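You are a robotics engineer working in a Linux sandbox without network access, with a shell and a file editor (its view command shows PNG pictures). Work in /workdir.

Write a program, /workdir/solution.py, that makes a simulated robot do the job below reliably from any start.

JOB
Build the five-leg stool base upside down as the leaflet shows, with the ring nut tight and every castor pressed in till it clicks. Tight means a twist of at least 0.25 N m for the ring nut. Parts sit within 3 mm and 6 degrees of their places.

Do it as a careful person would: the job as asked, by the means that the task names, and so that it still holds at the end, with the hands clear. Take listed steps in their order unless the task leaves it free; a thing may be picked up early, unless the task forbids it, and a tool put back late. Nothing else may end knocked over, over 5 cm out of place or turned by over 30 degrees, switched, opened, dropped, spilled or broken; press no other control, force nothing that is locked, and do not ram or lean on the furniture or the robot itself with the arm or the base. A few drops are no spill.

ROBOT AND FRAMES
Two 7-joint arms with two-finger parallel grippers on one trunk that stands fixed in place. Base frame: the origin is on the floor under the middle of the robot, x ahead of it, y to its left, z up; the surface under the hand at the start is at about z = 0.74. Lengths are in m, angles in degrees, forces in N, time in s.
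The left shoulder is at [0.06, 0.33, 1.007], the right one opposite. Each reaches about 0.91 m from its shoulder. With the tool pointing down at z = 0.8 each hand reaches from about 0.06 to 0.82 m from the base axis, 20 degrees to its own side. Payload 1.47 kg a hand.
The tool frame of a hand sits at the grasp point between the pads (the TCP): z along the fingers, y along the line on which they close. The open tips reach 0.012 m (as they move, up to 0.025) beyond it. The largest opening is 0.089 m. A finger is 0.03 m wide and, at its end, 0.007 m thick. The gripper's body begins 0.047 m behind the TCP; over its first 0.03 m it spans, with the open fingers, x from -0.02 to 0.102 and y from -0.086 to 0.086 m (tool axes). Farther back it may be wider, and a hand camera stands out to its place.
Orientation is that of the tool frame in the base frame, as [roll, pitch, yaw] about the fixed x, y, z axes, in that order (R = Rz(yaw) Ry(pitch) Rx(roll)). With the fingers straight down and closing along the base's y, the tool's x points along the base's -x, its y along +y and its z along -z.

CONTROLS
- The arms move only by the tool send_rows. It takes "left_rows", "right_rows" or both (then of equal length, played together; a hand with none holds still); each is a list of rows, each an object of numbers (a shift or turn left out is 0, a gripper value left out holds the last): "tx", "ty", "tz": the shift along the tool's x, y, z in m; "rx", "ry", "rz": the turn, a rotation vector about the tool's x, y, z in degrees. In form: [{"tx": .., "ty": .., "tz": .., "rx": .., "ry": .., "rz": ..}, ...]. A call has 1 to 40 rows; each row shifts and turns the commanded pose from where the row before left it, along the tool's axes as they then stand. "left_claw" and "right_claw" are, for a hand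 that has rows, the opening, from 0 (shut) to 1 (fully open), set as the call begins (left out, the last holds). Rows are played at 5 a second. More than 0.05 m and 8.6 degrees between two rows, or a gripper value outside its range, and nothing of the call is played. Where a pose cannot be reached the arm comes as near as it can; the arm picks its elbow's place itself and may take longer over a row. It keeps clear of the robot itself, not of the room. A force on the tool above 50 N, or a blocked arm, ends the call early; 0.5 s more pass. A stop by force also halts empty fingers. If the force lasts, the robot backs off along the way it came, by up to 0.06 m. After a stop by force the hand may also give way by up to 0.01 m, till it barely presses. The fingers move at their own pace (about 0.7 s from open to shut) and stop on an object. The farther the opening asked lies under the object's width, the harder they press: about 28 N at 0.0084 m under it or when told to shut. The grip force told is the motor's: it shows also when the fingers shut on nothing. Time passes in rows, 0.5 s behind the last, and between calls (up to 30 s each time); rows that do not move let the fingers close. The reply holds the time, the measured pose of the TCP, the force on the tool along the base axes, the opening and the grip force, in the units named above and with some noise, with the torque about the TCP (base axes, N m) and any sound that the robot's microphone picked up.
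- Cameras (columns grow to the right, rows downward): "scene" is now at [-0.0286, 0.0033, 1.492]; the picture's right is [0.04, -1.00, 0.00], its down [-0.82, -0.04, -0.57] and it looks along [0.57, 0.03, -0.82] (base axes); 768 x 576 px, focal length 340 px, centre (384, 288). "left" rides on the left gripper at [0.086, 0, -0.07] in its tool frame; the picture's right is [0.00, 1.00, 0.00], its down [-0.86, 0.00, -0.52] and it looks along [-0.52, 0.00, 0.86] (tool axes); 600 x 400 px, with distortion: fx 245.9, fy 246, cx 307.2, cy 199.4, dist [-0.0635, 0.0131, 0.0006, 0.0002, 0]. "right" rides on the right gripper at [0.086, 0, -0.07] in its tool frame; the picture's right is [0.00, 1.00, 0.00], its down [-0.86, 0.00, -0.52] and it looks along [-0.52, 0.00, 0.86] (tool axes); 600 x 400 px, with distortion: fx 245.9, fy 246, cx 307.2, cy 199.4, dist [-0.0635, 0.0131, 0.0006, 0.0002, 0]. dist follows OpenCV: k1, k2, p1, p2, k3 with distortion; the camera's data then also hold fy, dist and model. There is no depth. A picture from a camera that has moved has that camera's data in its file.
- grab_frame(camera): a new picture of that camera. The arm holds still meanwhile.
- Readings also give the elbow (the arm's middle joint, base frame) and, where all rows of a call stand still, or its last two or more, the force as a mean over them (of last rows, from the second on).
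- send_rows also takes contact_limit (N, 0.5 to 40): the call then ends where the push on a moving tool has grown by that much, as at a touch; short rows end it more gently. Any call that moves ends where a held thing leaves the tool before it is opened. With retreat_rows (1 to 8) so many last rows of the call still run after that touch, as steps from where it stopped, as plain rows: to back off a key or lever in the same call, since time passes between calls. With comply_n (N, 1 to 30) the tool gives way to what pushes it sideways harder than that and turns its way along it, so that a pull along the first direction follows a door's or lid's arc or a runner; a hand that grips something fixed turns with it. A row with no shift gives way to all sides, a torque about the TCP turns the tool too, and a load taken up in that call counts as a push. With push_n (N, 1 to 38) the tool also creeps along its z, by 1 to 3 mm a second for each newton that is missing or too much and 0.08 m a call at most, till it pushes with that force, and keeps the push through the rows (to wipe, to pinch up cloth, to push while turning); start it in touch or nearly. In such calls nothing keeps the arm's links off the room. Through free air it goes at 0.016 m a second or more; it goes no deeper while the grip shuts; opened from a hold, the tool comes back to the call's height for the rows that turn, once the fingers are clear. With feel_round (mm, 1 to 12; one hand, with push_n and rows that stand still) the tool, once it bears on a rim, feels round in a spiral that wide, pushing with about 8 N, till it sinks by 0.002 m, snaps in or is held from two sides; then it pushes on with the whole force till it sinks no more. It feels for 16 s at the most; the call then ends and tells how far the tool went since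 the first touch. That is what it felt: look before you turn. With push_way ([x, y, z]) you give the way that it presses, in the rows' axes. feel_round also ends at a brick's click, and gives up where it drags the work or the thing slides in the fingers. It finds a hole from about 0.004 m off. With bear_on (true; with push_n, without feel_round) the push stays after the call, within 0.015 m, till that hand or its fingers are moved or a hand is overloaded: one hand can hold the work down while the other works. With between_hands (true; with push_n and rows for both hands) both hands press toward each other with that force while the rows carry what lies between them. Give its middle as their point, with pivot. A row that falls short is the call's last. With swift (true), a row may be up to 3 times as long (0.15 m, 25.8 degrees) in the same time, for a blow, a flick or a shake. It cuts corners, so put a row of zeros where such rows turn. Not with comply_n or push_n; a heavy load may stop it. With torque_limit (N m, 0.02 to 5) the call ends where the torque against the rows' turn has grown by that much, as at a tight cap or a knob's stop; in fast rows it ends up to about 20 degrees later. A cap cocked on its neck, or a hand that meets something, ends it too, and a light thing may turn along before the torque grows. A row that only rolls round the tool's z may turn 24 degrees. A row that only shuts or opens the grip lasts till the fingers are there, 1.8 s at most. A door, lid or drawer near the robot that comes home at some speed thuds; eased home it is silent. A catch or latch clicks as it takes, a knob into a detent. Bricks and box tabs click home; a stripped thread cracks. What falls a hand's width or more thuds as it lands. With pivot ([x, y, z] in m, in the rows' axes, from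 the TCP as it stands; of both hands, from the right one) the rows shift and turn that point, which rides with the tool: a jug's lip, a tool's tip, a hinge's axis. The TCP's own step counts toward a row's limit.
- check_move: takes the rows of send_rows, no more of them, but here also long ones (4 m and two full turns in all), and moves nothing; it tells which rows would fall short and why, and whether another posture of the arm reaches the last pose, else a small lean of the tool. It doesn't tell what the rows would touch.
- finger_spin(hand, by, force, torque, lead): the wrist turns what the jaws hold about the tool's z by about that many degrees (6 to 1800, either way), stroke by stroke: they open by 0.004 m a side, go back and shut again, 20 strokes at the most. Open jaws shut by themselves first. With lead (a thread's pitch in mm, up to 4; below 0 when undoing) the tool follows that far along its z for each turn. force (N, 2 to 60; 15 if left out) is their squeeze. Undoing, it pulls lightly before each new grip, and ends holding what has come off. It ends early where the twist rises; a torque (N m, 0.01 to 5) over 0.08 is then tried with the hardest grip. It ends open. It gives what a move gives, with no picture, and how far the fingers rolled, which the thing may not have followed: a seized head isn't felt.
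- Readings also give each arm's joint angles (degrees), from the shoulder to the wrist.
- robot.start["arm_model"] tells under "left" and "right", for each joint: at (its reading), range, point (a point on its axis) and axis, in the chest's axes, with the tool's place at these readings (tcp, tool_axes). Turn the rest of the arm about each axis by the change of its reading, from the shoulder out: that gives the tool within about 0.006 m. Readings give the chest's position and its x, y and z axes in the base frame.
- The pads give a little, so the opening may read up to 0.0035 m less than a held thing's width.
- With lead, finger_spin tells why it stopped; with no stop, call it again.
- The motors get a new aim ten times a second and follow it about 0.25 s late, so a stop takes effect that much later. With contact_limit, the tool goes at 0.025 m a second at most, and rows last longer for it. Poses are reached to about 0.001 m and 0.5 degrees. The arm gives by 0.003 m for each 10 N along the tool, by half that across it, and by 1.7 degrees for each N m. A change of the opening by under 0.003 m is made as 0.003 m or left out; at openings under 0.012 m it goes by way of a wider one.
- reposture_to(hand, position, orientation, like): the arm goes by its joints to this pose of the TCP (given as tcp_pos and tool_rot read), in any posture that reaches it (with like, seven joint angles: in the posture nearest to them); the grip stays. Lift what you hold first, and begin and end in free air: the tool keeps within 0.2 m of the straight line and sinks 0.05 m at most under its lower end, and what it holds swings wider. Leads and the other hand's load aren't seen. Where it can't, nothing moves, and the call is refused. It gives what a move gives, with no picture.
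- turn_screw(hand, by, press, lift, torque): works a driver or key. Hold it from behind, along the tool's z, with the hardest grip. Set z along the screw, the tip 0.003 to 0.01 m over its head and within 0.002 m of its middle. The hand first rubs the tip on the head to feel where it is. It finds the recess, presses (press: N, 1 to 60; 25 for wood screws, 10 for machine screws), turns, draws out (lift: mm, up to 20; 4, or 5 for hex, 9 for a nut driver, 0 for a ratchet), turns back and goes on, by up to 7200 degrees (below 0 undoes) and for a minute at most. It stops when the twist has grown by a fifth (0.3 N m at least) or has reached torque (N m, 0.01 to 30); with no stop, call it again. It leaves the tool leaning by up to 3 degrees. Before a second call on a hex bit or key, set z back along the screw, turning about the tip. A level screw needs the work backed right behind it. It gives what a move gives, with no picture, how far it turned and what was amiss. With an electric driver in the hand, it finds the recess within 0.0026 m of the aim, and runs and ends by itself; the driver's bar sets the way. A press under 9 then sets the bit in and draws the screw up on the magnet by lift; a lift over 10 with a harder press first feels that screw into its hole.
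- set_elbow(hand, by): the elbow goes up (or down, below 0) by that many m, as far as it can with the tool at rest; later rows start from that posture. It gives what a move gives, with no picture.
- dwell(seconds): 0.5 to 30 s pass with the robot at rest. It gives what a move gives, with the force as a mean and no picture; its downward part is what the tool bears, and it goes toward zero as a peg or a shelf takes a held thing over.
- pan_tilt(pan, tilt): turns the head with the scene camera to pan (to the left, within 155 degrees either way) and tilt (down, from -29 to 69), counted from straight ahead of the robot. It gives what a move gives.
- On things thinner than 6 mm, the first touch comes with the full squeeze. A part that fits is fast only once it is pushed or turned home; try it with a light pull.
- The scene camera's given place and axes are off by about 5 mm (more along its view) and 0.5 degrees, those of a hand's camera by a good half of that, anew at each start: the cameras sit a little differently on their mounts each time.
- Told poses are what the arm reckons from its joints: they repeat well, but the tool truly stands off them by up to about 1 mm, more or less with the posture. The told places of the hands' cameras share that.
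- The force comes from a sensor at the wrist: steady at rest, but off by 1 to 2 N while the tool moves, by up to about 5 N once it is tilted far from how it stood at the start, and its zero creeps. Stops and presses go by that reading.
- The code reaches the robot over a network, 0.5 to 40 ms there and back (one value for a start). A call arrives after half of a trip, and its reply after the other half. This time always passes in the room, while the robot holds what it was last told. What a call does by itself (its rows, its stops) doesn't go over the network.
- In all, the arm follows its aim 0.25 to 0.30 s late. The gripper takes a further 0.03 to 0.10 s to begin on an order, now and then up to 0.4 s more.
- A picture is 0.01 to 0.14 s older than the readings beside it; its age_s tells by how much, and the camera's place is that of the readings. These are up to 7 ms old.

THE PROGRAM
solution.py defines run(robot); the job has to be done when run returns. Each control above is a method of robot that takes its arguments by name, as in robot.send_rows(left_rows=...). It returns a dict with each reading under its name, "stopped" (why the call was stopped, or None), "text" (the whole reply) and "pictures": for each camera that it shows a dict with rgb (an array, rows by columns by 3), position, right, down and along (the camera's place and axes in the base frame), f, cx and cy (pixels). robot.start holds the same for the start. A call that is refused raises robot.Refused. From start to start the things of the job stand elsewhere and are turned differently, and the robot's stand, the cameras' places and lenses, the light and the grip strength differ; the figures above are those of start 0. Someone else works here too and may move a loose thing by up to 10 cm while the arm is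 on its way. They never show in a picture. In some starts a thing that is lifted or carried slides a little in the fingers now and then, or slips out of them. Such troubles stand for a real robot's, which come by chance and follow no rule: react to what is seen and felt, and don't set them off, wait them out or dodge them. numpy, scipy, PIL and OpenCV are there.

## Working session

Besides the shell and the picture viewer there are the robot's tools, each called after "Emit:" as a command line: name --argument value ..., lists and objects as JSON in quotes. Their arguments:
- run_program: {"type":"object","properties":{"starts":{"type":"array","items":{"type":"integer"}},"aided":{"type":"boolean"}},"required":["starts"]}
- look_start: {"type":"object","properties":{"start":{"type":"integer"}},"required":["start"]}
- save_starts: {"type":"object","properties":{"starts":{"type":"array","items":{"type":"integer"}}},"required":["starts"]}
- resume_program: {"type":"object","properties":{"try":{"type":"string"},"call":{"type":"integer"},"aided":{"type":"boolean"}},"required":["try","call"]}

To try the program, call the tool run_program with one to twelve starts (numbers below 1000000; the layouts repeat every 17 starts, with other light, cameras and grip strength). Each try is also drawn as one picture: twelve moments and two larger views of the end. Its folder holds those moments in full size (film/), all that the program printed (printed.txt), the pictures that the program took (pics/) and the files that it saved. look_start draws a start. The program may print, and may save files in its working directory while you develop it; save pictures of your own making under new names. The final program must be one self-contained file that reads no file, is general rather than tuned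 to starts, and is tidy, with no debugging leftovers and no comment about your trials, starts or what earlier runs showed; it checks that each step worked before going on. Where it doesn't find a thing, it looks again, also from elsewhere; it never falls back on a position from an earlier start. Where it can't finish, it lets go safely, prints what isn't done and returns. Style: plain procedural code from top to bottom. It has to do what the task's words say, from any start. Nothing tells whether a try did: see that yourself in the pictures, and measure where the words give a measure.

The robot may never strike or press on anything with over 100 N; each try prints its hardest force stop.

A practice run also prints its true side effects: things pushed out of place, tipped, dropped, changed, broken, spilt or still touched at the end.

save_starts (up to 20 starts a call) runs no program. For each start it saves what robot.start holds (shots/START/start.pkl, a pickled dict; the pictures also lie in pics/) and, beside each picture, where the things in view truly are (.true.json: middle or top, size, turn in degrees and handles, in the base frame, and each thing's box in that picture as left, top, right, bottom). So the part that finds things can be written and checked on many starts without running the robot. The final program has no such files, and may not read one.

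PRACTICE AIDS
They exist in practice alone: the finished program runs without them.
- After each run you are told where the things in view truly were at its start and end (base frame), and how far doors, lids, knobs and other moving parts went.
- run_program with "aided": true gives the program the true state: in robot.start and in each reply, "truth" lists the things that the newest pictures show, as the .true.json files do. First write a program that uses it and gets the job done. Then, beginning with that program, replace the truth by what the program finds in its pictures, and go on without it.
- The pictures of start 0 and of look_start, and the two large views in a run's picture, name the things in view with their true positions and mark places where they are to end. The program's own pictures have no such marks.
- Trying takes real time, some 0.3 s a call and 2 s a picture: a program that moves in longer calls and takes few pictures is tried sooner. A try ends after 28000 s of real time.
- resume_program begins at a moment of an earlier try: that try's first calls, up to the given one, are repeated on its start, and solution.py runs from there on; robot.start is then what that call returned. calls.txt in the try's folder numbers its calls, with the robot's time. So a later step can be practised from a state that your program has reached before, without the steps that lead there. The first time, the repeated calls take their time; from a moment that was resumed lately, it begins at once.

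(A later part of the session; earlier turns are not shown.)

```bash
cd /workdir && cat src/a_geometry.py src/b_arm.py src/c_shapes.py
```

```text
import heapq

import cv2
import numpy as np
from scipy import ndimage, optimize
from scipy.spatial.transform import Rotation

HANDS = ("left", "right")
X, Y, Z = np.eye(3)

# What the program knows: the robot's last readings and what it has seen of the room.
ROBOT = {"link": None, "now": None, "arm": {}, "mount": {}, "rest": {}, "held": {}, "heard": ""}
ROOM = {"table": 0.74, "front": None, "wall": None, "leaflet": None, "parts": []}


class Failed(Exception):
    """A step did not work."""


def require(condition, trouble):
    if not condition:
        raise Failed(trouble)


# ---------------------------------------------------------------- poses

def pose(rotation=None, place=(0, 0, 0)):
    result = np.eye(4)
    if rotation is not None:
        result[:3, :3] = rotation
    result[:3, 3] = place
    return result


def shift(x=0.0, y=0.0, z=0.0):
    return pose(None, (x, y, z))


def turn(axis, degrees):
    return pose(Rotation.from_rotvec(np.radians(degrees) * np.asarray(axis, float)).as_matrix())


def nudge(six):
    """The pose for a shift and a rotation vector (m, rad), or a stack of poses for a stack of them."""
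    six = np.asarray(six, float)
    result = np.tile(np.eye(4), (*six.shape[:-1], 1, 1))
    result[..., :3, :3], result[..., :3, 3] = Rotation.from_rotvec(six[..., 3:]).as_matrix(), six[..., :3]
    return result


def inverse(frame):
    return np.linalg.inv(frame)


def apply(frame, points):
    """Points carried by one pose or by a stack of poses."""
    return points @ np.swapaxes(frame[..., :3, :3], -1, -2) + frame[..., None, :3, 3]


def unit(vectors):
    return vectors / np.maximum(np.linalg.norm(vectors, axis=-1, keepdims=True), 1e-12)


def length(vectors):
    return np.linalg.norm(vectors, axis=-1)


def angle_between(a, b):
    return np.degrees(np.arccos(np.clip(np.sum(unit(a) * unit(b), -1), -1, 1)))


def turn_between(a, b):
    """Degrees between the orientations of two poses."""
    return np.degrees(Rotation.from_matrix(a[:3, :3].T @ b[:3, :3]).magnitude())


def heading_of(vector):
    return np.degrees(np.arctan2(vector[1], vector[0]))


def downward(place, heading, pitch=0.0, roll=0.0):
    """A tool pose: fingers down, camera toward heading, then pitched and rolled."""
    return shift(*place) @ turn(Z, heading) @ turn(X, 180) @ turn(Y, pitch) @ turn(X, roll)
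# ---------------------------------------------------------------- the arms

FULL_OPENING = 0.0889


def command(name, **arguments):
    """Call the robot and keep its readings and what it heard."""
    reply = getattr(ROBOT["link"], name)(**arguments)
    ROBOT["heard"] += "".join(line for line in reply["text"].splitlines() if line.startswith("heard"))
    if "left_tcp_pos" in reply:
        ROBOT["now"] = reply
    return reply


def reading(hand, name):
    return np.array(ROBOT["now"][hand + "_" + name], float)


def tool(hand):
    rotation = Rotation.from_euler("xyz", reading(hand, "tool_rot"), degrees=True)
    return pose(rotation.as_matrix(), reading(hand, "tcp_pos"))


def joints(hand):
    return np.radians(reading(hand, "joint angles"))


def opening(hand):
    return float(reading(hand, "gripper_width"))


def other(hand):
    return HANDS[hand == "left"]


def shoulder(hand):
    return ROBOT["arm"][hand]["point"][0]


def learn_arms(start):
    chest = pose(np.array(start["chest axes"]).T, start["chest position"])
    for hand in HANDS:
        model = start["arm_model"][hand]
        axes = Rotation.from_matrix(np.array(model["tool_axes"]).T).as_matrix()
        ROBOT["arm"][hand] = {
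            "at": np.radians(model["at"]),
            "range": np.radians(model["range"]),
            "point": apply(chest, np.array(model["point"])),
            "axis": unit(np.array(model["axis"]) @ chest[:3, :3].T),
            "tool": chest @ pose(axes, model["tcp"]),
            "side": 1 if hand == "right" else -1,
        }


def forward(hand, postures):
    """Tool poses, joint points and joint axes for a stack of postures."""
    arm = ROBOT["arm"][hand]
    chain = np.tile(np.eye(4), (len(postures), 1, 1))
    points, axes = [], []
    for j, (point, axis) in enumerate(zip(arm["point"], arm["axis"])):
        points.append(chain[:, :3, :3] @ point + chain[:, :3, 3])
        axes.append(chain[:, :3, :3] @ axis)
        angle = (postures[:, j] - arm["at"][j])[:, None, None]
        cross = np.cross(np.eye(3), axis)
        step = np.tile(np.eye(4), (len(postures), 1, 1))
        step[:, :3, :3] += np.sin(angle) * cross + (1 - np.cos(angle)) * (cross @ cross)
        step[:, :3, 3] = point - step[:, :3, :3] @ point
        chain = chain @ step
    return chain @ arm["tool"], np.stack(points, 1), np.stack(axes, 1)


def settle_joints(hand, targets, postures):
    """Bring postures to the target tool poses with the third joint kept as it is; tells which got there."""
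    postures, live = postures.copy(), np.arange(len(postures))
    for _ in range(16):
        tools, points, axes = forward(hand, postures[live])
        miss = Rotation.from_matrix(targets[live, :3, :3] @ tools[:, :3, :3].transpose(0, 2, 1))
        error = np.hstack([targets[live, :3, 3] - tools[:, :3, 3], 0.3 * miss.as_rotvec()])
        rates = np.concatenate([np.cross(axes, tools[:, None, :3, 3] - points), 0.3 * axes], 2)
        rates[:, 2] = 0
        normal = rates.transpose(0, 2, 1) @ rates + 1e-4 * np.eye(6)
        step = (rates @ np.linalg.solve(normal, error[..., None]))[..., 0]
        postures[live] += step / np.maximum(1, np.abs(step).max(1, keepdims=True) / 0.5)
        postures[:, 3] = np.clip(postures[:, 3], 0.4, np.pi)
        live = live[length(error) > 1e-3]
        if len(live) == 0:
            break
    postures[:, ::2] = (postures[:, ::2] + np.pi) % (2 * np.pi) - np.pi
    return postures, ~np.isin(np.arange(len(postures)), live)


def arm_balls(hand, postures):
    """Balls that cover the arm from the shoulder to the hand: centres and radii."""
    tools, points, axes = forward(hand, postures)
    axes = axes * ROBOT["arm"][hand]["side"]
    root, elbow, wrist = points[:, 0], points[:, 3], points[:, 4]
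    tcp, out, along = tools[:, :3, 3], tools[:, :3, 0], tools[:, :3, 2]
    balls = [
        (root + 0.075 * axes[:, 1], 0.06),
        (root + 0.06 * axes[:, 1] + 0.1 * axes[:, 2], 0.06),
        (root + 0.19 * axes[:, 2], 0.055),
        (elbow, 0.06),
        (elbow - 0.075 * axes[:, 3], 0.055),
        (wrist - 0.25 * axes[:, 4] - 0.05 * axes[:, 3], 0.055),
        (wrist - 0.17 * axes[:, 4], 0.05),
        (wrist - 0.08 * axes[:, 4] - 0.015 * axes[:, 5], 0.055),
        (wrist - 0.02 * axes[:, 5], 0.055),
        (wrist + 0.02 * axes[:, 5], 0.05),
        (tcp - 0.255 * along, 0.05),
        (tcp - 0.19 * along, 0.048),
        (tcp - 0.125 * along, 0.052),
        (tcp - 0.07 * along + 0.08 * out, 0.03),
    ]
    return np.stack([ball[0] for ball in balls], 1), np.array([ball[1] for ball in balls])


def room_gap(points):
    """Distance of points from the table, the walls and the leaflet."""
    x, y, z = np.moveaxis(points, -1, 0)
    behind, aside, _ = np.moveaxis(apply(inverse(ROOM["leaflet"]), points), -1, 0)
    leaflet = np.maximum.reduce([-behind, np.abs(aside) - 0.215, z - ROOM["table"] - 0.28])
    return np.minimum.reduce([z - ROOM["table"], y - ROOM["wall"], ROOM["front"] + 0.72 - x, leaflet])


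def arm_gap(hand, postures, beside=None):
    """Least distance of the arm from the room and, given its posture, from the other arm."""
    centres, radii = arm_balls(hand, postures)
    gap = (room_gap(centres) - radii).min(1)
    if beside is not None:
        others, sizes = arm_balls(other(hand), beside[None])
        between = length(centres[:, :, None] - others) - radii[:, None] - sizes
        gap = np.minimum(gap, between.min((1, 2)) - 0.01)
    return gap


def strain(hand, postures, beside=None):
    """How awkward postures are: near a joint's end, stretched, folded or close to the room."""
    low, high = ROBOT["arm"][hand]["range"].T
    spare = np.degrees(np.minimum(postures - low, high - postures)).min(1)
    angles = np.degrees(postures)
    gap = arm_gap(hand, postures, beside)
    cost = (np.maximum(0, 35 - spare) / 20) ** 2
    cost += (np.maximum(0, 55 - angles[:, 3]) / 20) ** 2
    cost += (np.maximum(0, 25 - np.abs(angles[:, 5])) / 25) ** 2
    cost += (np.maximum(0, 0.06 - gap) / 0.03) ** 2
    cost += (angles[:, 2] / 70) ** 2 + (angles[:, 4] / 150) ** 2
    return np.where((spare > 9) & (gap > 0.015) & (angles[:, 3] > 33), cost, np.inf)


def postures_for(hand, targets, beside=None, near=None, then=None):
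    """The easiest posture for each target tool pose, and its strain (inf: out of reach).

    With then, each posture must also lead on smoothly to that tool pose.
    """
    side = ROBOT["arm"][hand]["side"]
    wrists = targets[:, :3, 3] - 0.247 * targets[:, :3, 2] - shoulder(hand)
    best, least = np.zeros((len(targets), 7)), np.full(len(targets), np.inf)
    for seeds in ([(0, 0)], [(0, 85), (0, -85), (35, 0), (-35, 0), (70, 0), (-70, 0)]):
        which = np.repeat(np.flatnonzero((least > 0.6) & (length(wrists) < 0.76)), len(seeds))
        if len(which) == 0:
            break
        postures = np.resize(np.radians([[0, 10, swing, 90, roll, 70, 0] for swing, roll in seeds]), (len(which), 7))
        postures[:, 0] = side * np.arctan2(wrists[which, 1], wrists[which, 0]) - 0.7 * postures[:, 2]
        rest = forward(hand, postures)[0][:, :3, :3].transpose(0, 2, 1) @ targets[which, :3, :3]
        postures[:, 6] = side * np.arctan2(rest[:, 1, 0] - rest[:, 0, 1], rest[:, 0, 0] + rest[:, 1, 1])
        postures, reached = settle_joints(hand, targets[which], postures)
        cost = np.where(reached, strain(hand, postures, beside), np.inf)
        if then is not None:
            onward, reached = settle_joints(hand, then[which], postures)
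            reached &= np.abs(onward - postures).max(1) < 0.8
            cost = np.where(reached, np.maximum(cost, strain(hand, onward, beside)), np.inf)
        if near is not None:
            cost += np.abs(postures - near).max(1) / 5
        for k in np.argsort(cost)[::-1]:
            if cost[k] < least[which[k]]:
                best[which[k]], least[which[k]] = postures[k], cost[k]
    return best, least
# ---------------------------------------------------------------- solid models (sizes in mm)

def drum(paint, radius, low, high, bore=0.0, top=None, arc=(0, 360), at=np.eye(4)):
    """A round piece about z, tapering to the radius top; a piece without paint is a cut."""
    top = radius if top is None else top

    def holds(p):
        rho = np.hypot(p[..., 0], p[..., 1])
        outer = radius + (top - radius) * (p[..., 2] - low) / (high - low)
        inside = (p[..., 2] > low) & (p[..., 2] < high) & (rho < outer) & (rho >= bore)
        if arc[1] - arc[0] < 360:
            inside &= (np.degrees(np.arctan2(p[..., 1], p[..., 0])) - arc[0]) % 360 < arc[1] - arc[0]
        return inside

    def rim(r, z, degrees):
        angle = np.radians(degrees)
        return np.stack([r * np.cos(angle), r * np.sin(angle), z + 0 * angle], -1)

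    curves = []
    for r, z in ((radius, low), (top, high), (bore, low), (bore, high)):
        if r > 0:
            count = int((arc[1] - arc[0]) / 360 * (16 + 2.2 * r)) + 1
            degrees = arc[0] + (arc[1] - arc[0]) * (np.arange(count) + 0.5) / count
            curves.append((rim(r, z, degrees), rim(1, 0, degrees + 90)))
    if arc[1] - arc[0] < 360:
        curves += [line(rim(r, low, end), rim(r, high, end)) for r in (radius, bore) for end in arc]
    return {"paint": paint, "at": at, "holds": holds, "curves": curves, "side": (radius, top, low, high)}


def brick(paint, start, end, half, low, high, half_end=None, high_end=None, at=np.eye(4)):
    """A block along x that may narrow and slope toward its end."""
    half_end = half if half_end is None else half_end
    high_end = high if high_end is None else high_end

    def holds(p):
        share = (p[..., 0] - start) / (end - start)
        return ((share > 0) & (share < 1) & (np.abs(p[..., 1]) < half + (half_end - half) * share)
                & (p[..., 2] > low) & (p[..., 2] < high + (high_end - high) * share))

    faces = [np.array([[x, -y, low], [x, y, low], [x, y, z], [x, -y, z]], float)
             for x, y, z in ((start, half, high), (end, half_end, high_end))]
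    curves = [line(faces[0][k], faces[1][k]) for k in range(4)]
    curves += [line(face[k], face[k - 1]) for face in faces for k in range(4)]
    return {"paint": paint, "at": at, "holds": holds, "curves": curves, "side": None}


def line(a, b):
    count = int(np.sqrt(length(b - a)) * 1.3 + 0.37) + 1
    share = (np.arange(count)[:, None] + 0.7) / (count + 0.4)
    return a + (b - a) * share, np.tile(unit(b - a), (count, 1))


def paint_at(pieces, points):
    """For each point the index of the piece that it lies in, or -1."""
    result = np.full(points.shape[:-1], -1, np.int8)
    for index, piece in enumerate(pieces):
        local = (points - piece["at"][:3, 3].astype(points.dtype)) @ piece["at"][:3, :3].astype(points.dtype)
        result[piece["holds"](local)] = index if piece["paint"] else -1
    return result


def build(pieces, cell=1):
    """A model in metres: its sharp edges, round sides, distance field and surface points."""
    points = np.vstack([apply(p["at"], curve[0]) for p in pieces for curve in p["curves"]])
    tangents = np.vstack([curve[1] @ p["at"][:3, :3].T for p in pieces for curve in p["curves"]])
    across = unit(np.cross(tangents, [0.21, 0.37, 0.9]))
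    angle = np.radians(np.arange(0, 360, 15))[:, None, None]
    around = np.cos(angle) * across + np.sin(angle) * np.cross(tangents, across)
    free = paint_at(pieces, points + 0.25 * around) < 0
    sharp = (free.mean(0) > 0.57) & (free.mean(0) < 0.92)
    outward = unit((around * free[..., None]).sum(0))

    corner = np.floor(points.min(0)) - 3.5 * cell
    cells = np.indices(np.ceil((points.max(0) - corner) / cell + 4).astype(int), np.float32)
    index = paint_at(pieces, np.moveaxis(cells, 0, -1) * cell + corner.astype(np.float32))
    solid = index >= 0
    field = np.where(solid, 0.5 - ndimage.distance_transform_edt(solid),
                     ndimage.distance_transform_edt(~solid) - 0.5).astype(np.float32)
    skin = np.random.default_rng(0).permutation(np.argwhere(field == -0.5))
    skin = skin[np.sort(np.unique(skin // 4, axis=0, return_index=True)[1])]
    smooth = ndimage.gaussian_filter(field, 1.2)
    normals = unit(np.stack([np.gradient(smooth, axis=k)[tuple(skin.T)] for k in range(3)], 1))
    return {
        "edges": points[sharp] / 1000, "tangents": tangents[sharp], "outward": outward[sharp],
        "sides": [(p["at"], *p["side"]) for p in pieces if p["side"] and p["paint"]],
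        "cell": cell / 1000, "corner": corner / 1000, "field": field * (cell / 1000),
        "middle": (np.argwhere(solid).mean(0) * cell + corner) / 1000,
        "skin": ((skin + 0.5 * normals) * cell + corner) / 1000, "normals": normals,
        "paints": np.array([piece["paint"] or "" for piece in pieces])[index[tuple(skin.T)]],
    }


def distance_to(model, points):
    """Signed distance of points (in the model's frame) from its surface."""
    cells = (points - model["corner"]) / model["cell"]
    inner = np.clip(cells, 0, np.array(model["field"].shape) - 1)
    near = model["field"][tuple(np.moveaxis(np.rint(inner).astype(int), -1, 0))]
    return near + length(cells - inner) * model["cell"]


def outline(model, eye):
    """All edges of a model and the horizons of its round sides as seen from eye."""
    points, tangents, outward = [model["edges"]], [model["tangents"]], [model["outward"]]
    for at, radius, top, low, high in model["sides"]:
        local = (eye * 1000 - at[:3, 3]) @ at[:3, :3]
        level = radius + (top - radius) * (local[2] - low) / (high - low)
        swing = np.arccos(np.clip(level / max(np.hypot(local[0], local[1]), 1e-6), -1, 1))
        for angle in np.arctan2(local[1], local[0]) + np.array([swing, -swing]):
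            ray = np.array([np.cos(angle), np.sin(angle), 0])
            along, direction = line(radius * ray + low * Z, top * ray + high * Z)
            points.append(apply(at, along) / 1000)
            tangents.append(direction @ at[:3, :3].T)
            outward.append(np.tile(at[:3, :3] @ ray, (len(along), 1)))
    return np.vstack(points), np.vstack(tangents), np.vstack(outward)
```

```bash
cd /workdir && cat src/d_models.py src/e_sight.py
```

```text
def hub_pieces():
    pieces = [drum("metal", 62, 0, 46), drum("metal", 19.4, 46, 73.8, 13.85),
              drum("metal", 19.4, 73.8, 75.7, 13.85, top=17.2)]
    for k in range(5):
        at = turn(Z, 72 * k)
        pieces += [brick(None, 34.15, 46.4, 13.15, 7.8, 46, at=at), brick(None, 45, 63, 7.27, 7.8, 46, at=at),
                   brick(None, 60, 61.57, 7.27, 7.8, 46, at=at)]
    return pieces


def leg_pieces():
    return [brick("black", 0, 10.6, 12.43, 9, 45.8), brick("black", 9.6, 29.8, 6.5, 7.8, 45.8),
            brick("black", 28.8, 194, 17.9, 0, 45.3, 12.95, 25.3),
            drum("black", 14.95, 0, 39.8, at=shift(202.4)), drum(None, 8.33, 8, 39.8, at=shift(202.4))]


def castor_pieces():
    axle = shift(19.2, 0, 59) @ turn(X, 90)
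    pieces = [drum("steel", 3.5, 0, 2.6, top=5.48), drum("steel", 5.48, 2.6, 27.6),
              drum("black", 10.6, 26.45, 52), drum(None, 26, -23.45, 23.45, at=axle),
              drum("black", 28.65, -23.45, 23.45, 26, arc=(170.2, 311.5), at=axle),
              drum("black", 20, -6, 6, at=axle)]
    for at in (axle, axle @ turn(X, 180)):
        pieces += [drum("tyre", 23.9, 4.85, 14, top=25, at=at), drum("tyre", 25, 14, 23.1, top=23.9, at=at),
                   drum("black", 18.9, 22.1, 23.9, at=at)]
    return pieces


def tray_pieces():
    pieces = [brick("wood", -210.4, 210.4, 130.3, 0, 12), brick("wood", -196.4, 168.8, 14.2, 11, 40, at=shift(0, -88)),
              drum("wood", 15.6, 11, 18.3, at=shift(-80, 69))]
    for k in range(5):
        pieces += [drum(None, 5.7, 12, 40, at=shift(84 * k - 182, -88)),
                   drum("wood", 4.2, 11, 22.6, at=shift(84 * k - 168, -17.6))]
    return pieces


MODELS = {
    "hub": build(hub_pieces()),
    "leg": build(leg_pieces()),
    "plate": build([drum("brass", 57.5, 0, 4.1, 19.85), drum("brass", 26, 3, 16, 19.85)]),
    "nut": build([drum("orange", 27.7, 0, 18, 19.6)]),
    "insert": build([drum("white", 7.9, 0, 26.4, 5.8), drum("white", 11.6, 25.4, 31.1, 5.8)]),
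    "castor": build(castor_pieces()),
    "tray": build(tray_pieces(), 2),
    "board": build([brick("wood", -210, 210, 125, 0, 12)], 2),
    "leaflet": build([brick("white", 0, 4, 210, 0, 320)], 2),
}

BOARDS = ("tray", "board")
WHEEL = shift(0.0192, 0, 0.059)
RACK_HOLES = np.array([[0.084 * k - 0.182, -0.088, 0.015] for k in range(5)])
RACK_LEAN = 3  # degrees by which a castor hangs over in the rack
LEG_SEATS = [turn(Z, 72 * k) @ shift(0.035) for k in range(5)]
SOCKET = shift(0.2024)
INSERT_SEAT, CASTOR_SEAT = SOCKET @ shift(z=0.0155), SOCKET @ shift(z=0.0237)


# ---------------------------------------------------------------- the things on the table

def parts_of(*kinds, state=None):
    return [part for part in ROOM["parts"] if part["kind"] in kinds and state in (None, part["state"])]


def loose_parts():
    return parts_of("leg", "plate", "nut", "insert", "castor", state="loose")


def without(things, *parts):
    return [thing for thing in things if not any(thing is part for part in parts)]


def things_but(*parts):
    """Everything on the table, without these parts and what the hands hold."""
    return without(ROOM["parts"], *parts, *ROBOT["held"].values())


def middle_of(part):
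    return apply(part["pose"], MODELS[part["kind"]]["middle"][None])[0]


def gap_to(things, points, most=0.04):
    """Distance of points from these things, up to most."""
    gap = np.full(points.shape[:-1], most)
    low = points[..., 2] < ROOM["table"] + 0.14 + most
    spots, nearest = points[low], gap[low]
    for thing in things:
        model = MODELS[thing["kind"]]
        body = apply(thing["pose"], model["skin"][::5])
        near = ((spots > body.min(0) - most - 0.005) & (spots < body.max(0) + most + 0.005)).all(1)
        nearest[near] = np.minimum(nearest[near], distance_to(model, apply(inverse(thing["pose"]), spots[near])))
    gap[low] = nearest
    return gap


def floor_under(points):
    """The height of the table or the board under each point."""
    flat = points * [1, 1, 0] + (ROOM["table"] + 0.006) * Z
    return ROOM["table"] + 0.012 * (gap_to(parts_of(*BOARDS), flat, 0.002) < 0)


def grounded(kind, frames):
    """Poses lowered or raised till the thing touches the table or a board."""
    skin = apply(frames, MODELS[kind]["skin"][:600])
    result = frames.copy()
    result[..., 2, 3] += np.max(floor_under(skin) - skin[..., 2], -1)
    return result


def riders_of(part):
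    """The parts that are fitted to this one."""
    return [thing for thing in ROOM["parts"] if thing["state"] == "built" and thing["base"] is part]


def move(part, frame):
    """Note a part's new pose, and that of everything fitted to it."""
    for rider in riders_of(part):
        move(rider, frame @ inverse(part["pose"]) @ rider["pose"])
    part["pose"] = frame
# ---------------------------------------------------------------- pictures

PIXEL_SHIFT = np.array([-0.5, 0.55])
CLOSE_UP = (12, 6, 3, 2.5)


def tip_reach(width):
    """How far the fingertips stand beyond the TCP at this opening."""
    return np.sqrt(0.055 ** 2 - (0.0355 - (FULL_OPENING - width) / 2) ** 2) - 0.030


def hand_boxes(width):
    """Boxes (middles and half sizes, tool frame) that cover the fingers, the body and the camera."""
    half, tip = width / 2, tip_reach(width)
    spans = []
    for side in (1, -1):
        for x, inner, outer, back, front in ((0.015, half, half + 0.007, tip - 0.022, tip),
                                             (0.015, half, half + 0.012, tip - 0.047, tip - 0.022),
                                             (0.016, half, half + 0.04, tip - 0.075, tip - 0.047),
                                             (0.018, 0.02, 0.055 + half / 2, -0.1, tip - 0.075)):
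            spans.append([(-x, x), sorted((side * inner, side * outer)), (back, front)])
    spans.append([(-0.022, 0.022), (-0.03, 0.03), (-0.09, -0.047)])
    spans.append([(-0.04, 0.04), (-0.05, 0.05), (-0.17, -0.077)])
    spans.append([(0.062, 0.104), (-0.02, 0.02), (-0.11, -0.047)])
    spans = np.array(spans)
    return spans.mean(2), (spans[..., 1] - spans[..., 0]) / 2


def camera_of(view):
    """The camera's true pose: the told one, put right by what was learnt of its mount."""
    return view["told"] @ ROBOT["mount"][view["camera"]]


def make_view(camera, picture):
    axes = np.array([picture["right"], picture["down"], picture["along"]]).T
    told = pose(Rotation.from_matrix(axes).as_matrix(), picture["position"])
    smooth = cv2.GaussianBlur(picture["rgb"].astype(np.float32), (0, 0), 0.7)
    slopes = [np.rint(cv2.Sobel(smooth, cv2.CV_32F, dx, 1 - dx, scale=2)).astype(np.int16) for dx in (1, 0)]
    return {
        "camera": camera, "told": told, "rgb": picture["rgb"], "slopes": slopes,
        "grain": float(np.median(np.abs(slopes[0]))) / 16 + 0.25,
        "focus": np.array([picture["f"], picture.get("fy", picture["f"])]),
        "centre": np.array([picture["cx"], picture["cy"]]) + PIXEL_SHIFT,
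        "lens": picture.get("dist", np.zeros(5)),
        "hands": {hand: (tool(hand), opening(hand), joints(hand)) for hand in HANDS},
        "load": [{"kind": part["kind"], "pose": tool(hand) @ part["in_hand"]}
                 for hand, part in ROBOT["held"].items() if hand == camera],
    }


def pixels(view, points):
    """Where points, given in the camera's frame, show in its picture."""
    depth = np.maximum(points[..., 2], 1e-3)
    x, y = np.clip(points[..., 0] / depth, -2, 2), np.clip(points[..., 1] / depth, -2, 2)
    k1, k2, p1, p2, k3 = view["lens"]
    r2 = x * x + y * y
    gain = 1 + r2 * (k1 + r2 * (k2 + r2 * k3))
    bent = np.stack([x * gain + 2 * p1 * x * y + p2 * (r2 + 2 * x * x),
                     y * gain + p1 * (r2 + 2 * y * y) + 2 * p2 * x * y], -1)
    return bent * view["focus"] + view["centre"]


def in_picture(view, spots, margin=3):
    rows, columns = view["rgb"].shape[:2]
    return ((spots > margin) & (spots < np.array([columns, rows]) - 1 - margin)).all(-1)


def sample(image, spots):
    """The image's values at a two-dimensional array of pixel places."""
    return cv2.remap(image, spots.astype(np.float32), None, cv2.INTER_LINEAR, borderMode=cv2.BORDER_REPLICATE)


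def behind_hands(view, points, margin=0.0015):
    """Which points (base frame) are hidden from the camera by a hand or an arm."""
    eye = camera_of(view)[:3, 3]
    hidden = np.zeros(len(points), bool)
    for hand, (frame, width, posture) in view["hands"].items():
        middles, halves = hand_boxes(width)
        if hand == view["camera"]:
            middles, halves = middles[:-1], halves[:-1]
        else:
            centres, radii = arm_balls(hand, posture[None])
            rays = points - eye
            share = np.clip((centres[0] - eye) @ rays.T / (rays * rays).sum(1), 0, 1)
            hidden |= (length(eye + share[..., None] * rays - centres[0][:, None]) < radii[:, None] + 0.01).any(0)
        start = apply(inverse(frame), eye[None])
        rays = apply(inverse(frame), points) - start + 1e-9
        ends = [(middles[:, None] + side * (halves[:, None] + margin) - start) / rays for side in (1, -1)]
        enter, leave = np.minimum(*ends).max(2), np.maximum(*ends).min(2)
        hidden |= ((enter < leave) & (enter < 1) & (leave > 0)).any(0)
    return hidden


RAY_STEPS = np.concatenate([np.arange(0.001, 0.012, 0.0012), np.geomspace(0.013, 0.16, 26)])[:, None, None]


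def behind_parts(eye, points, parts):
    """Which points (base frame) are hidden from eye by these parts."""
    hidden = np.zeros(len(points), bool)
    if len(points):
        trail = points + RAY_STEPS * unit(eye - points)
        low, high = trail.min((0, 1)), trail.max((0, 1))
        for part in parts:
            model = MODELS[part["kind"]]
            skin = apply(part["pose"], model["skin"][:80])
            if (skin.max(0) > low - 0.01).all() and (skin.min(0) < high + 0.01).all():
                hidden |= (distance_to(model, apply(inverse(part["pose"]), trail)) < 0).any(0)
    return hidden


def seen_edges(view, kind, seen_at, others):
    """The visible edge points (part's frame) of a part that stands at seen_at in the camera's frame."""
    camera = camera_of(view)
    model, frame = MODELS[kind], camera @ seen_at
    points, tangents, outward = outline(model, inverse(seen_at)[:3, 3])
    local = apply(seen_at, points)
    keep = in_picture(view, pixels(view, local)) & (local[:, 2] > 0.03)
    keep &= np.abs(np.sum(unit(local) * (tangents @ seen_at[:3, :3].T), 1)) < 0.94
    keep &= distance_to(model, points) < 1.2 * model["cell"]
    lifted = apply(frame, points + 0.9 * model["cell"] * outward)
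    keep[keep] = ~behind_hands(view, apply(frame, points[keep]))
    keep[keep] = ~behind_parts(camera[:3, 3], lifted[keep], [{"kind": kind, "pose": frame}, *view["load"], *others])
    return points[keep], tangents[keep]


def find_edges(view, spots, normals, reach):
    """Along each normal: where the picture has edges (pixels from the spot) and how clear they are."""
    step = 0.5 if reach < 6 else 1.0
    offsets = np.arange(-reach - step, reach + 1.5 * step, step)
    sideways = normals[:, ::-1] * [1, -1]
    trail = spots[:, None] + offsets[:, None] * normals[:, None]
    dx, dy = (sum(sample(slope, trail + aside * sideways[:, None]) for aside in (-1.3, 0, 1.3)) / 48
              for slope in view["slopes"])
    across = length(dx * normals[:, None, None, 0] + dy * normals[:, None, None, 1]) / np.sqrt(3)
    along = length(dx * sideways[:, None, None, 0] + dy * sideways[:, None, None, 1]) / np.sqrt(3)
    before, here, after = across[:, :-2], across[:, 1:-1], across[:, 2:]
    peak = (here > before) & (here >= after)
    places = offsets[1:-1] + step * 0.5 * (after - before) / np.maximum(2 * here - before - after, 1e-6) * peak
    clear = np.maximum(0, here - 1.2 * along[:, 1:-1] - 1.3 * view["grain"])
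    return places, peak * clear / (clear + 2.5)


def align(sightings, place, spread, reaches):
    """Fit models' edges to pictures.

    A sighting is (view, kind, parts that may hide it); place(values) gives, for each sighting, the
    part's pose in the camera's frame; spread is how far each value is expected to be from zero.
    Returns the values and, for each sighting, how many edge points are borne out and how many should show.
    """
    values = np.zeros(len(spread))
    for reach in reaches:
        poses = place(values)
        trials = np.array([place(values + 1e-5 * change) for change in np.eye(len(values))])
        rates, places, clear, owners = [], [], [], []
        for k, (view, kind, others) in enumerate(sightings):
            points, tangents = seen_edges(view, kind, poses[k], others)
            if len(points) == 0:
                continue
            spots = pixels(view, apply(poses[k], points))
            normals = unit(pixels(view, apply(poses[k], points + 1e-4 * tangents)) - spots)[:, ::-1] * [1, -1]
            rates.append(((pixels(view, apply(trials[:, k], points)) - spots) * normals).sum(2).T / 1e-5)
            found = find_edges(view, spots, normals, reach)
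            places.append(found[0])
            clear.append(found[1])
            owners += [k] * len(points)
        if not rates:
            return values, np.zeros(len(sightings)), np.zeros(len(sightings))
        rates, places, clear = np.vstack(rates) * spread, np.vstack(places), np.vstack(clear)
        change = np.zeros(len(values))
        for blur in np.geomspace(reach / 2, max(0.6, reach / 8), 10):
            pull = clear * np.exp(-0.5 * ((places - (rates @ change)[:, None]) / blur) ** 2)
            total = pull.sum(1)
            weight = total / (total + 0.2)
            goal = (pull * places).sum(1) / (total + 1e-9)
            weighted = rates.T * weight / 2.0
            change = np.linalg.solve(weighted @ rates + np.eye(len(values)), weighted @ goal - values / spread)
        values = values + change * spread
    return values, np.bincount(owners, weight, len(sightings)), np.bincount(owners, None, len(sightings))


def in_si(spread):
    """Shifts in mm and turns in degrees, as metres and radians."""
    return np.array(spread) * ([0.001] * 3 + [np.pi / 180] * 3)


def refit(part, views, spread, reaches=(8, 4, 2.5), others=(), axes=None, riders=()):
    """A part's pose fitted to pictures, with the share of its edge points that they bear out.

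    The spread is in mm and degrees, along axes or else the base's. Riders are parts that move along,
    each with the play that it has in its own frame; they are fitted too.
    """
    group, middle = [part] + [rider for rider, _ in riders], pose(axes, middle_of(part))
    cameras = np.array([inverse(camera_of(view)) for view in views]).reshape(-1, 1, 4, 4)
    members = inverse(middle) @ np.array([member["pose"] for member in group])

    def poses_at(values):
        plays = nudge(np.vstack([np.zeros(6), values[6:].reshape(-1, 6)]))
        return middle @ nudge(values[:6]) @ members @ plays

    sightings = [(view, member["kind"], without([*group, *others], member)) for view in views for member in group]
    spreads = in_si([spread] + [play for _, play in riders]).ravel()
    values, *counts = align(sightings, lambda values: (cameras @ poses_at(values)).reshape(-1, 4, 4), spreads, reaches)
    borne, due = np.reshape(counts, (2, -1, len(group))).sum(1)
    fits = [{"kind": member["kind"], "pose": frame, "share": good / max(count, 50), "proof": good - 0.3 * count}
            for member, frame, good, count in zip(group, poses_at(values), borne, due)]
    return {**fits[0], "riders": fits[1:]}


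def calibrate(views, hub):
    """Learn how a camera sits on its mount from its pictures of the hub; False where they don't agree."""
    camera, points = views[0]["camera"], MODELS["hub"]["skin"][:60]
    fits = [refit(hub, [view], (5, 5, 5, 1, 1, 3), CLOSE_UP) for view in views]
    seen = [pixels(view, apply(inverse(camera_of(view)) @ fit["pose"], points)) for view, fit in zip(views, fits)]
    spread = in_si([(3, 3, 3, 0.35, 0.35, 0.35), (3, 3, 0.3, 0.02, 0.02, 2)]).ravel()

    def misses(values):
        mount, slide = nudge(values.reshape(2, 6))
        spots = [pixels(view, apply(inverse(view["told"] @ mount) @ hub["pose"] @ slide, points)) for view in views]
        return np.append(np.subtract(spots, seen) / 2, values / spread)

    result = optimize.least_squares(misses, np.zeros(12), x_scale=spread)
    if min(fit["share"] for fit in fits) < 0.3 or result.fun[:-12].std() > 0.5:
        return False
    ROBOT["mount"][camera] = nudge(result.x[:6])
    return True
```

```bash
cd /workdir && cat src/f_finding.py
```

```text
# ---------------------------------------------------------------- finding things

PAINTS = ("black", "tyre", "white", "orange", "brass", "wood", "edge")
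VOXEL = 0.004

# The ways in which each kind of thing may lie, and the turns about the upright to try for each.
LIES = {
    "leaflet": [(turn(Y, 30), range(-24, 25, 3))],
    "tray": [(np.eye(4), range(-30, 31, 3))],
    "board": [(np.eye(4), range(-45, 46, 3))],
    "hub": [(np.eye(4), range(0, 72, 6))],
    "plate": [(np.eye(4), [0])],
    "nut": [(np.eye(4), [0]), (turn(Y, 90), range(0, 180, 15))],
    "leg": [(turn(X, roll), range(first, first + 180, 5)) for roll in (0, 90, -90, 180) for first in (0, 180)],
    "castor": [(lie, range(0, 360, 15)) for lie in
               [turn(Y, pitch) for pitch in (RACK_LEAN, -125, -92, 55, 120, 170)] + [turn(X, 90), turn(X, -90)]],
    "insert": [(np.eye(4), [0]), (turn(Y, 180), [0])]
              + [(turn(Y, 81.5), range(first, first + 180, 20)) for first in (0, 180)],
}

# What a fit needs to count: its share of edges and its tint; and how many guesses are tried at one place.
PROOF = {"tray": (0.15, 0.3, 2), "board": (0.15, 0.3, 2), "hub": (0.25, 0, 2), "plate": (0.3, 0.35, 2),
         "nut": (0.25, 0.6, 2), "leg": (0.3, 0.4, 6), "castor": (0.3, 0.5, 1), "insert": (0.3, 0.25, 4)}
WAYS = unit(np.random.default_rng(0).normal(size=(400, 3)))


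def ramp(values, zero, one):
    return np.clip((values - zero) / (one - zero), 0, 1)


def grid_of(xs, ys, z):
    return np.stack(np.broadcast_arrays(xs[:, None], ys[None], z), -1).astype(np.float32)


def robot_mask(view):
    """Where the picture shows a hand or an arm."""
    mask = np.zeros(view["rgb"].shape[:2], np.uint8)
    back = inverse(camera_of(view))
    corners = np.array([[x, y, z] for x in (-1, 1) for y in (-1, 1) for z in (-1, 1)])
    for hand, (frame, width, posture) in view["hands"].items():
        middles, halves = hand_boxes(width)
        shapes = list(apply(back @ frame, middles[:, None] + (halves[:, None] + 0.002) * corners))
        if hand == view["camera"]:
            shapes = shapes[:-2]
        else:
            centres, radii = arm_balls(hand, posture[None])
            balls = apply(back, centres[0])[:, None] + radii[:, None, None] * corners
            shapes += [np.vstack(pair) for pair in zip(balls, balls[1:])]
        for shape in shapes:
            if shape[:, 2].min() > 0.005:
                cv2.fillConvexPoly(mask, cv2.convexHull(pixels(view, shape).astype(np.int32)), 1)
    return mask


def shown(view, points, mask):
    """Where points (base frame) lie in the picture, and how much that view counts for them."""
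    local = apply(inverse(camera_of(view)).astype(np.float32), points)
    spots = pixels(view, local)
    free = in_picture(view, spots) & (local[..., 2] > 0.05) & (sample(mask, spots) == 0)
    return spots, free * (camera_of(view)[2, 3] - points[..., 2]) ** 2 / length(local) ** 3


def even_colours(view, mask):
    """The picture's colours as shares of the bare table's."""
    rgb = cv2.GaussianBlur(view["rgb"].astype(np.float32), (0, 0), 0.8) + 3
    table = grid_of(ROOM["front"] + np.arange(0.02, 0.6, 0.008), np.arange(ROOM["wall"], 0.62, 0.008), ROOM["table"])
    spots, weight = shown(view, table, mask)
    colours = sample(rgb, spots)[weight > 0] if weight.any() else rgb.reshape(-1, 3)
    level = np.percentile(colours[:, 0], 60)
    grey = colours[(colours[:, 2] > 0.8 * colours[:, 0]) & (colours[:, 0] > 0.6 * level)]
    rgb /= level * (np.median(grey / grey[:, :1], 0) if len(grey) > 20 else 1)
    around = cv2.medianBlur((np.clip(rgb[::4, ::4, 0], 0.8, 1.3) * 150).astype(np.uint8), 21) / np.float32(150)
    return rgb / cv2.resize(around, rgb.shape[1::-1])[..., None]


def paint_maps(view):
    """For each paint, how well each pixel fits it (0 to 255), and the robot's mask."""
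    if "paints" not in view:
        mask = robot_mask(view)
        red, green, blue = np.moveaxis(even_colours(view, mask), -1, 0)
        greenness, blueness = green / red, blue / red
        slope = length(np.hypot(*np.float32(view["slopes"]))) / 28 / (view["rgb"].mean(2) + 20)
        maps = [ramp(red, 0.68, 0.48) * ramp(blueness, 0.6, 0.75),
                ramp(red, 0.25, 0.45) * ramp(red, 0.98, 0.82) * ramp(blueness, 0.8, 0.92),
                ramp(blue, 1.02, 1.22),
                ramp(greenness, 0.72, 0.6),
                ramp(blueness, 0.56, 0.46) * ramp(greenness, 0.6, 0.7),
                ramp(blueness, 0.86, 0.76) * ramp(greenness, 0.62, 0.72),
                cv2.GaussianBlur(cv2.dilate(ramp(slope, 0.015, 0.05), np.ones((2, 2))), (0, 0), 1.0)]
        view["paints"] = (255 * np.stack(maps, -1)).astype(np.uint8), mask
    return view["paints"]


def paint_volume(views, low, high):
    """For each paint and voxel over a patch of the table, the share of the views that show the paint there."""
    xs, ys = (np.arange(a, b, VOXEL) for a, b in zip(low, high))
    layers = []
    for z in ROOM["table"] + np.arange(0, 0.112, VOXEL):
        total, weights = 0, 0.2
        for view in views:
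            maps, mask = paint_maps(view)
            spots, weight = shown(view, grid_of(xs, ys, z), mask)
            total, weights = total + sample(maps, spots) * weight[..., None], weights + weight
        layers.append((total / weights[..., None]).astype(np.uint8))
    return {"paints": np.ascontiguousarray(np.moveaxis(layers, -1, 0)), "low": np.array(low), "views": views}


def resting(kind, lie, height):
    """The pose of a thing that lies so, with its middle over the origin and its lowest point at height."""
    model = MODELS[kind]
    x, y, _ = apply(lie, model["middle"][None])[0]
    return shift(-x, -y, height - apply(lie, model["skin"])[:, 2].min()) @ lie


def marks_of(kind, frame):
    """Groups of points by which a thing is known from above: each with its places, paints and weight."""
    model, body = MODELS[kind], [{"kind": kind, "pose": frame}]
    skin, edges = apply(frame, model["skin"]), apply(frame, model["edges"])
    top = ROOM["table"] + 0.105
    faces = np.flatnonzero((model["normals"] @ frame[2, :3] > 0.45) & (skin[:, 2] < top) & (model["paints"] != "steel"))
    faces = faces[:200][~behind_parts(frame[:3, 3] + 9 * Z, skin[faces[:200]] + 0.003 * Z, body)][:100]
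    paints = np.array([PAINTS.index(paint if paint in PAINTS else "edge") for paint in model["paints"][faces]])
    lifted = apply(frame, model["edges"] + model["cell"] * model["outward"])
    edges = edges[~behind_parts(frame[:3, 3] + 9 * Z, lifted, body) & (edges[:, 2] < top)]
    edges = edges[::len(edges) // 100 + 1]

    rim = cv2.convexHull(skin[skin[:, 2] < top, :2].astype(np.float32))[:, 0]
    steps = np.concatenate([[0], np.cumsum(length(np.roll(rim, -1, 0) - rim))])
    along = np.linspace(0, steps[-1], 40, endpoint=False)
    rim = np.stack([np.interp(along, steps[:-1], values, period=steps[-1]) for values in rim.T], 1)
    rim += 0.009 * unit(np.roll(rim, -1, 0) - np.roll(rim, 1, 0))[:, ::-1] * [1, -1]
    nearest = length(rim[:, None] - skin[faces, :2]).argmin(1)
    return [(skin[faces], paints, 0.1 if kind == "hub" else 0.7),
            (edges, np.full(len(edges), PAINTS.index("edge")), 0.9 if kind == "hub" else 0.5),
            (np.column_stack([rim, skin[faces[nearest], 2]]), paints[nearest], -0.5)]


def guesses(volume, kind):
    """Poses at which the volume's paints look like this kind of thing, with their scores, the best first."""
    rows, columns = volume["paints"].shape[2:]
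    margin, found = 75, []
    padded = np.pad(volume["paints"], ((0, 0), (0, 0), (margin, margin), (margin, margin)))
    for lie, headings in LIES[kind]:
        best, which, frames = np.zeros((rows, columns), np.float32), np.zeros((rows, columns), int), []
        for height in [0.0] if kind in ("leaflet", "hub", *BOARDS) else [0.002, 0.019 if kind == "plate" else 0.014]:
            frame = resting(kind, lie, ROOM["table"] + height)
            marks = marks_of(kind, frame)
            for heading in headings:
                score = np.zeros((rows, columns), np.float32)
                for points, paints, weight in marks:
                    cells = np.rint((apply(turn(Z, heading), points) - ROOM["table"] * Z) / VOXEL).astype(int)
                    total = np.zeros((rows, columns), np.uint16)
                    for (i, j, k), paint in zip(cells + [margin, margin, 0], paints):
                        total += padded[paint, max(k, 0), i:i + rows, j:j + columns]
                    score += total * np.float32(weight / 255 / len(points))
                which[score > best] = len(frames)
                best = np.maximum(best, score)
                frames.append(turn(Z, heading) @ frame)
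        for cell in np.argwhere((best == ndimage.maximum_filter(best, 5)) & (best > 0.15)):
            found.append((float(best[tuple(cell)]), shift(*(volume["low"] + VOXEL * cell)) @ frames[which[tuple(cell)]]))
    return sorted(found, key=lambda guess: -guess[0])


def best_views(views, point, count):
    weights = np.array([shown(view, point[None, None], paint_maps(view)[1])[1].item() for view in views])
    return [views[k] for k in np.argsort(-weights)[:count] if weights[k] > 0]


def overlap(part, things):
    """The share of a part's surface that lies inside the room's walls or in the place of another part."""
    skin = apply(part["pose"], MODELS[part["kind"]]["skin"][:300])
    rivals = [thing for thing in things if thing["kind"] not in BOARDS or part["kind"] in BOARDS]
    return np.mean((gap_to(rivals, skin, 0.002) < 0.001) | (room_gap(skin) < -0.006))


def sunk(kind, frames, things):
    """Whether a thing at each of these poses would be sunk into the table or one of these things."""
    skin = apply(frames, MODELS[kind]["skin"][:600])
    return np.sum(np.minimum(skin[..., 2] - ROOM["table"], gap_to(things, skin, 0.002)) < -0.003, -1) > 2


def tint(part, views, things):
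    """How well the pictures' colours suit a part at its pose, from 0 to 1."""
    model, total, count = MODELS[part["kind"]], 0.0, 1e-6
    known = np.flatnonzero(np.isin(model["paints"], PAINTS))[:500]
    points, normals = apply(part["pose"], model["skin"][known]), model["normals"][known] @ part["pose"][:3, :3].T
    paints = np.array([PAINTS.index(paint) for paint in model["paints"][known]], int)
    for view in views:
        eye = camera_of(view)[:3, 3]
        spots = pixels(view, apply(inverse(camera_of(view)), points))
        seen = in_picture(view, spots) & (np.sum(normals * unit(eye - points), 1) > 0.4) & (normals[:, 2] > 0.3)
        seen[seen] = ~behind_hands(view, points[seen])
        seen[seen] = ~behind_parts(eye, (points + 0.001 * normals)[seen], [part, *things])
        if seen.any():
            total += sample(paint_maps(view)[0], spots[None, seen])[0, np.arange(seen.sum()), paints[seen]].sum() / 255
            count += seen.sum()
    return total / count if len(known) else 1.0


def facing(kind):
    """For each of the ways to look at a model, how much of each surface point shows."""
    model = MODELS[kind]
    if "facing" not in model:
        points, normals, body = model["skin"][:300], model["normals"][:300], [{"kind": kind, "pose": np.eye(4)}]
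        model["facing"] = np.array([np.maximum(0, normals @ way - 0.15)
                                    * ~behind_parts(way, points + 0.001 * normals, body) for way in WAYS], np.float32)
    return model["facing"]


def castor_likeness(frames, shaded, count):
    """How well the light and dark of a castor at each pose matches the pictures."""
    model, total, area = MODELS["castor"], 0, 1
    base, gain = np.where(model["paints"][:count] == "black", [[0.26], [0.09]], [[0.55], [0.3]])
    want = np.log(base + gain * np.maximum(0, frames[:, 2, :3] @ model["normals"][:count].T)).astype(np.float32)
    for view, image in shaded:
        seen = (inverse(camera_of(view)) @ frames).astype(np.float32)
        way = -np.einsum("nij,ni->nj", seen[:, :3, :3], apply(seen, model["middle"][None])[:, 0])
        spots = pixels(view, apply(seen, model["skin"][:count].astype(np.float32)))
        shade, grey, free = np.moveaxis(sample(image, spots), -1, 0)
        weight = facing("castor")[(way @ WAYS.T).argmax(1), :count] * free * in_picture(view, spots)
        size = weight.sum(1) + 1e-3
        weight /= size[:, None]
        a, b = (values - (weight * values).sum(1, keepdims=True) for values in (shade, want))
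        pattern = (weight * a * b).sum(1) / np.sqrt(((weight * a * a).sum(1) + 0.01) * ((weight * b * b).sum(1) + 0.01))
        level = (weight * grey * np.exp(-0.5 * ((shade - want) / 0.3) ** 2)).sum(1)
        total, area = total + (pattern + level) / 2 * size, area + size
    return total / area


def jiggled(frames, distance, degrees, dice):
    """Castor poses shaken about their middles; every fourth is also spun about one of its axes."""
    spins = dice.normal(size=(len(frames), 3)) * degrees
    count = len(spins[1::4])
    spins[1::4] += np.eye(3)[dice.integers(0, 3, count)] * dice.uniform(-180, 180, (count, 1))
    moves = np.tile(np.eye(4), (len(frames), 1, 1))
    moves[:, :3, :3] = Rotation.from_rotvec(spins, degrees=True).as_matrix()
    moves[:, :3, 3] = dice.normal(size=(len(frames), 3)) * distance
    middle = shift(*MODELS["castor"]["middle"])
    return frames @ middle @ moves @ inverse(middle)


def castor_poses(frame, views):
    """Up to three different poses near this one at which the pictures' shades look like a castor."""
    shaded, dice = [], np.random.default_rng(0)
    for view in views:
        mask = paint_maps(view)[1]
        red, green, blue = np.moveaxis(even_colours(view, mask), -1, 0)
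        shaded.append((view, np.stack([np.log(green), ramp(blue / red, 0.72, 0.86), 1 - mask], -1).astype(np.float32)))
    frames = np.vstack([[frame] * 50, jiggled(np.array([frame] * 3000), 0.006, 150, dice)])
    scores = castor_likeness(frames, shaded, 100)
    for keep, tries, step in ((300, 8, 5), (200, 8, 4), (100, 12, 3), (50, 16, 2.5), (25, 16, 2), (12, 24, 1.5)):
        best = frames[np.argsort(-scores)[:keep]]
        frames = jiggled(np.repeat(best, tries, 0), step / 1000, 2.6 * step, dice)
        frames[::tries] = best
        scores = castor_likeness(frames, shaded, 100 if keep > 50 else 300).reshape(keep, tries)
        frames, scores = frames[tries * np.arange(keep) + scores.argmax(1)], scores.max(1)
    chosen = []
    for k in np.argsort(-scores):
        if scores[k] > 0.42 and all(turn_between(frames[k], earlier) > 12 for earlier in chosen):
            chosen.append(frames[k])
    return chosen[:3]


def castor_holes():
    """The points at which the tip of a castor that stands in the rack or in a socket comes to rest."""
    holes = [apply(tray["pose"], RACK_HOLES) for tray in parts_of("tray")]
    return np.vstack([np.zeros(3), *holes, *[(leg["pose"] @ CASTOR_SEAT)[:3, 3] for leg in parts_of("leg", state="built")]])


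def castor_fit(guess, views, things):
    """A castor's wheels are fitted first, then its stem: upright in a hole, or where it shows best."""
    def fitted(frames, spread, reaches):
        fits = [refit({"kind": "castor", "pose": frame}, views, spread, reaches, things) for frame in frames]
        return sorted(fits, key=lambda fit: -fit["proof"])

    wheels = fitted([guess["pose"], *castor_poses(guess["pose"], views)], (3, 3, 3, 5, 5, 5), (6, 4, 2.5))[0]
    if wheels["share"] < 0.25:
        return wheels
    frames = np.array([wheels["pose"] @ WHEEL @ turn(Z, side) @ turn(Y, degrees) @ inverse(WHEEL)
                       for side in (0, 180) for degrees in range(0, 360, 2)])
    clear = ~sunk("castor", frames[::5], things)
    best = fitted(frames[::5][clear | ~clear.any()], (0.5, 0.5, 0.5, 2, 2, 2), (2.5,))[:4]
    free = fitted([fit["pose"] for fit in best], (2, 2, 2, 3, 3, 3), (3, 2.5, 2.5))[0]
    misses = length(frames[:, None, :3, 3] - castor_holes()).min(1) + (frames[:, 2, 2] < 0.966)
    if misses.min() < 0.01:
        axle = frames[misses.argmin()] @ WHEEL
        lean = RACK_LEAN * (floor_under(axle[None, :3, 3])[0] > ROOM["table"])
        upright = shift(*axle[:3, 3]) @ turn(Z, heading_of(axle[:3, 1]) - 90) @ turn(Y, lean) @ inverse(WHEEL)
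        standing = fitted([upright], (2, 2, 2, 0.05, 0.05, 3), (3, 2.5, 2.5))[0]
        if standing["proof"] > 0.8 * free["proof"]:
            return {**standing, "firm": True}
    return free


def level_fit(guess, views, things):
    """A free fit, replaced by one that stands level if the pictures suit that as well."""
    kind = guess["kind"]
    if kind in (*BOARDS, "hub"):
        return {**refit(guess, views, (8, 8, 0.1, 0.05, 0.05, 3), (10, 6, 4, 3, 2.5), things), "firm": True}
    fit = refit(guess, views, (4, 4, 5, 8, 8, 8), (10, 6, 4, 3, 2.5), things)
    if fit["share"] > 0.25 and angle_between(fit["pose"][:3, 2], Z) < 25:
        level = shift(*middle_of(fit)) @ turn(Z, heading_of(fit["pose"][:3, 0])) @ shift(*-MODELS[kind]["middle"])
        for frame, rise in ((grounded(kind, level), 0.1), (level, 2)):
            trial = refit({"kind": kind, "pose": frame}, views, (3, 3, rise, 0.05, 0.05, 2), (5, 3, 2.5), things)
            if trial["share"] > 0.88 * fit["share"] and not sunk(kind, trial["pose"], things):
                return {**trial, "firm": True}
    return fit


def full_fit(guess, views, things):
    return (castor_fit if guess["kind"] == "castor" else level_fit)(guess, views, things)


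def proven(fit, views, things):
    """Whether the pictures' edges and colours bear a fit out; its tint is noted."""
    least_share, least_tint, _ = PROOF[fit["kind"]]
    fit["tint"] = min(tint(fit, views, things), 0.7)
    return fit["share"] > 0.5 or (fit["share"] > least_share and fit["tint"] > least_tint)


def find(volume, kind, count, things):
    """Up to count things of a kind, apart from these things, that the volume's pictures bear out."""
    fits, tried = [], np.zeros((0, 3))
    least_share, _, per_place = PROOF[kind]
    for _, frame in guesses(volume, kind):
        guess = {"kind": kind, "pose": frame}
        middle, sure = middle_of(guess), [fit for fit in fits if fit["share"] > least_share + 0.12]
        if len(tried) == per_place * (count + 3) + 10 or (len(sure) >= count and len(tried) > count + 1):
            break
        if middle[0] < ROOM["front"] - 0.015 or np.sum(length(tried - middle) < 0.03) >= per_place:
            continue
        below = middle - np.arange(0, 0.08, 0.01)[:, None] * Z
        if overlap(guess, things + sure) > 0.3 or gap_to(without(things + sure, *parts_of(*BOARDS)), below).min() < 0:
            continue
        views = best_views(volume["views"], middle, 5)
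        if len(views) < 2:
            continue
        tried = np.vstack([tried, middle])
        fit = full_fit(guess, views, things)
        if proven(fit, views, things) and overlap(fit, things + sure) < 0.12:
            fits.append(fit)
    found = []
    for fit in sorted(fits, key=lambda fit: -fit["share"] - 0.4 * fit["tint"]):
        if len(found) < count and overlap(fit, things + found) < 0.12:
            found.append({"firm": False, "state": "loose", "base": None, "shunned": [], "stops": [], "mishaps": 0, **fit})
    return found
```

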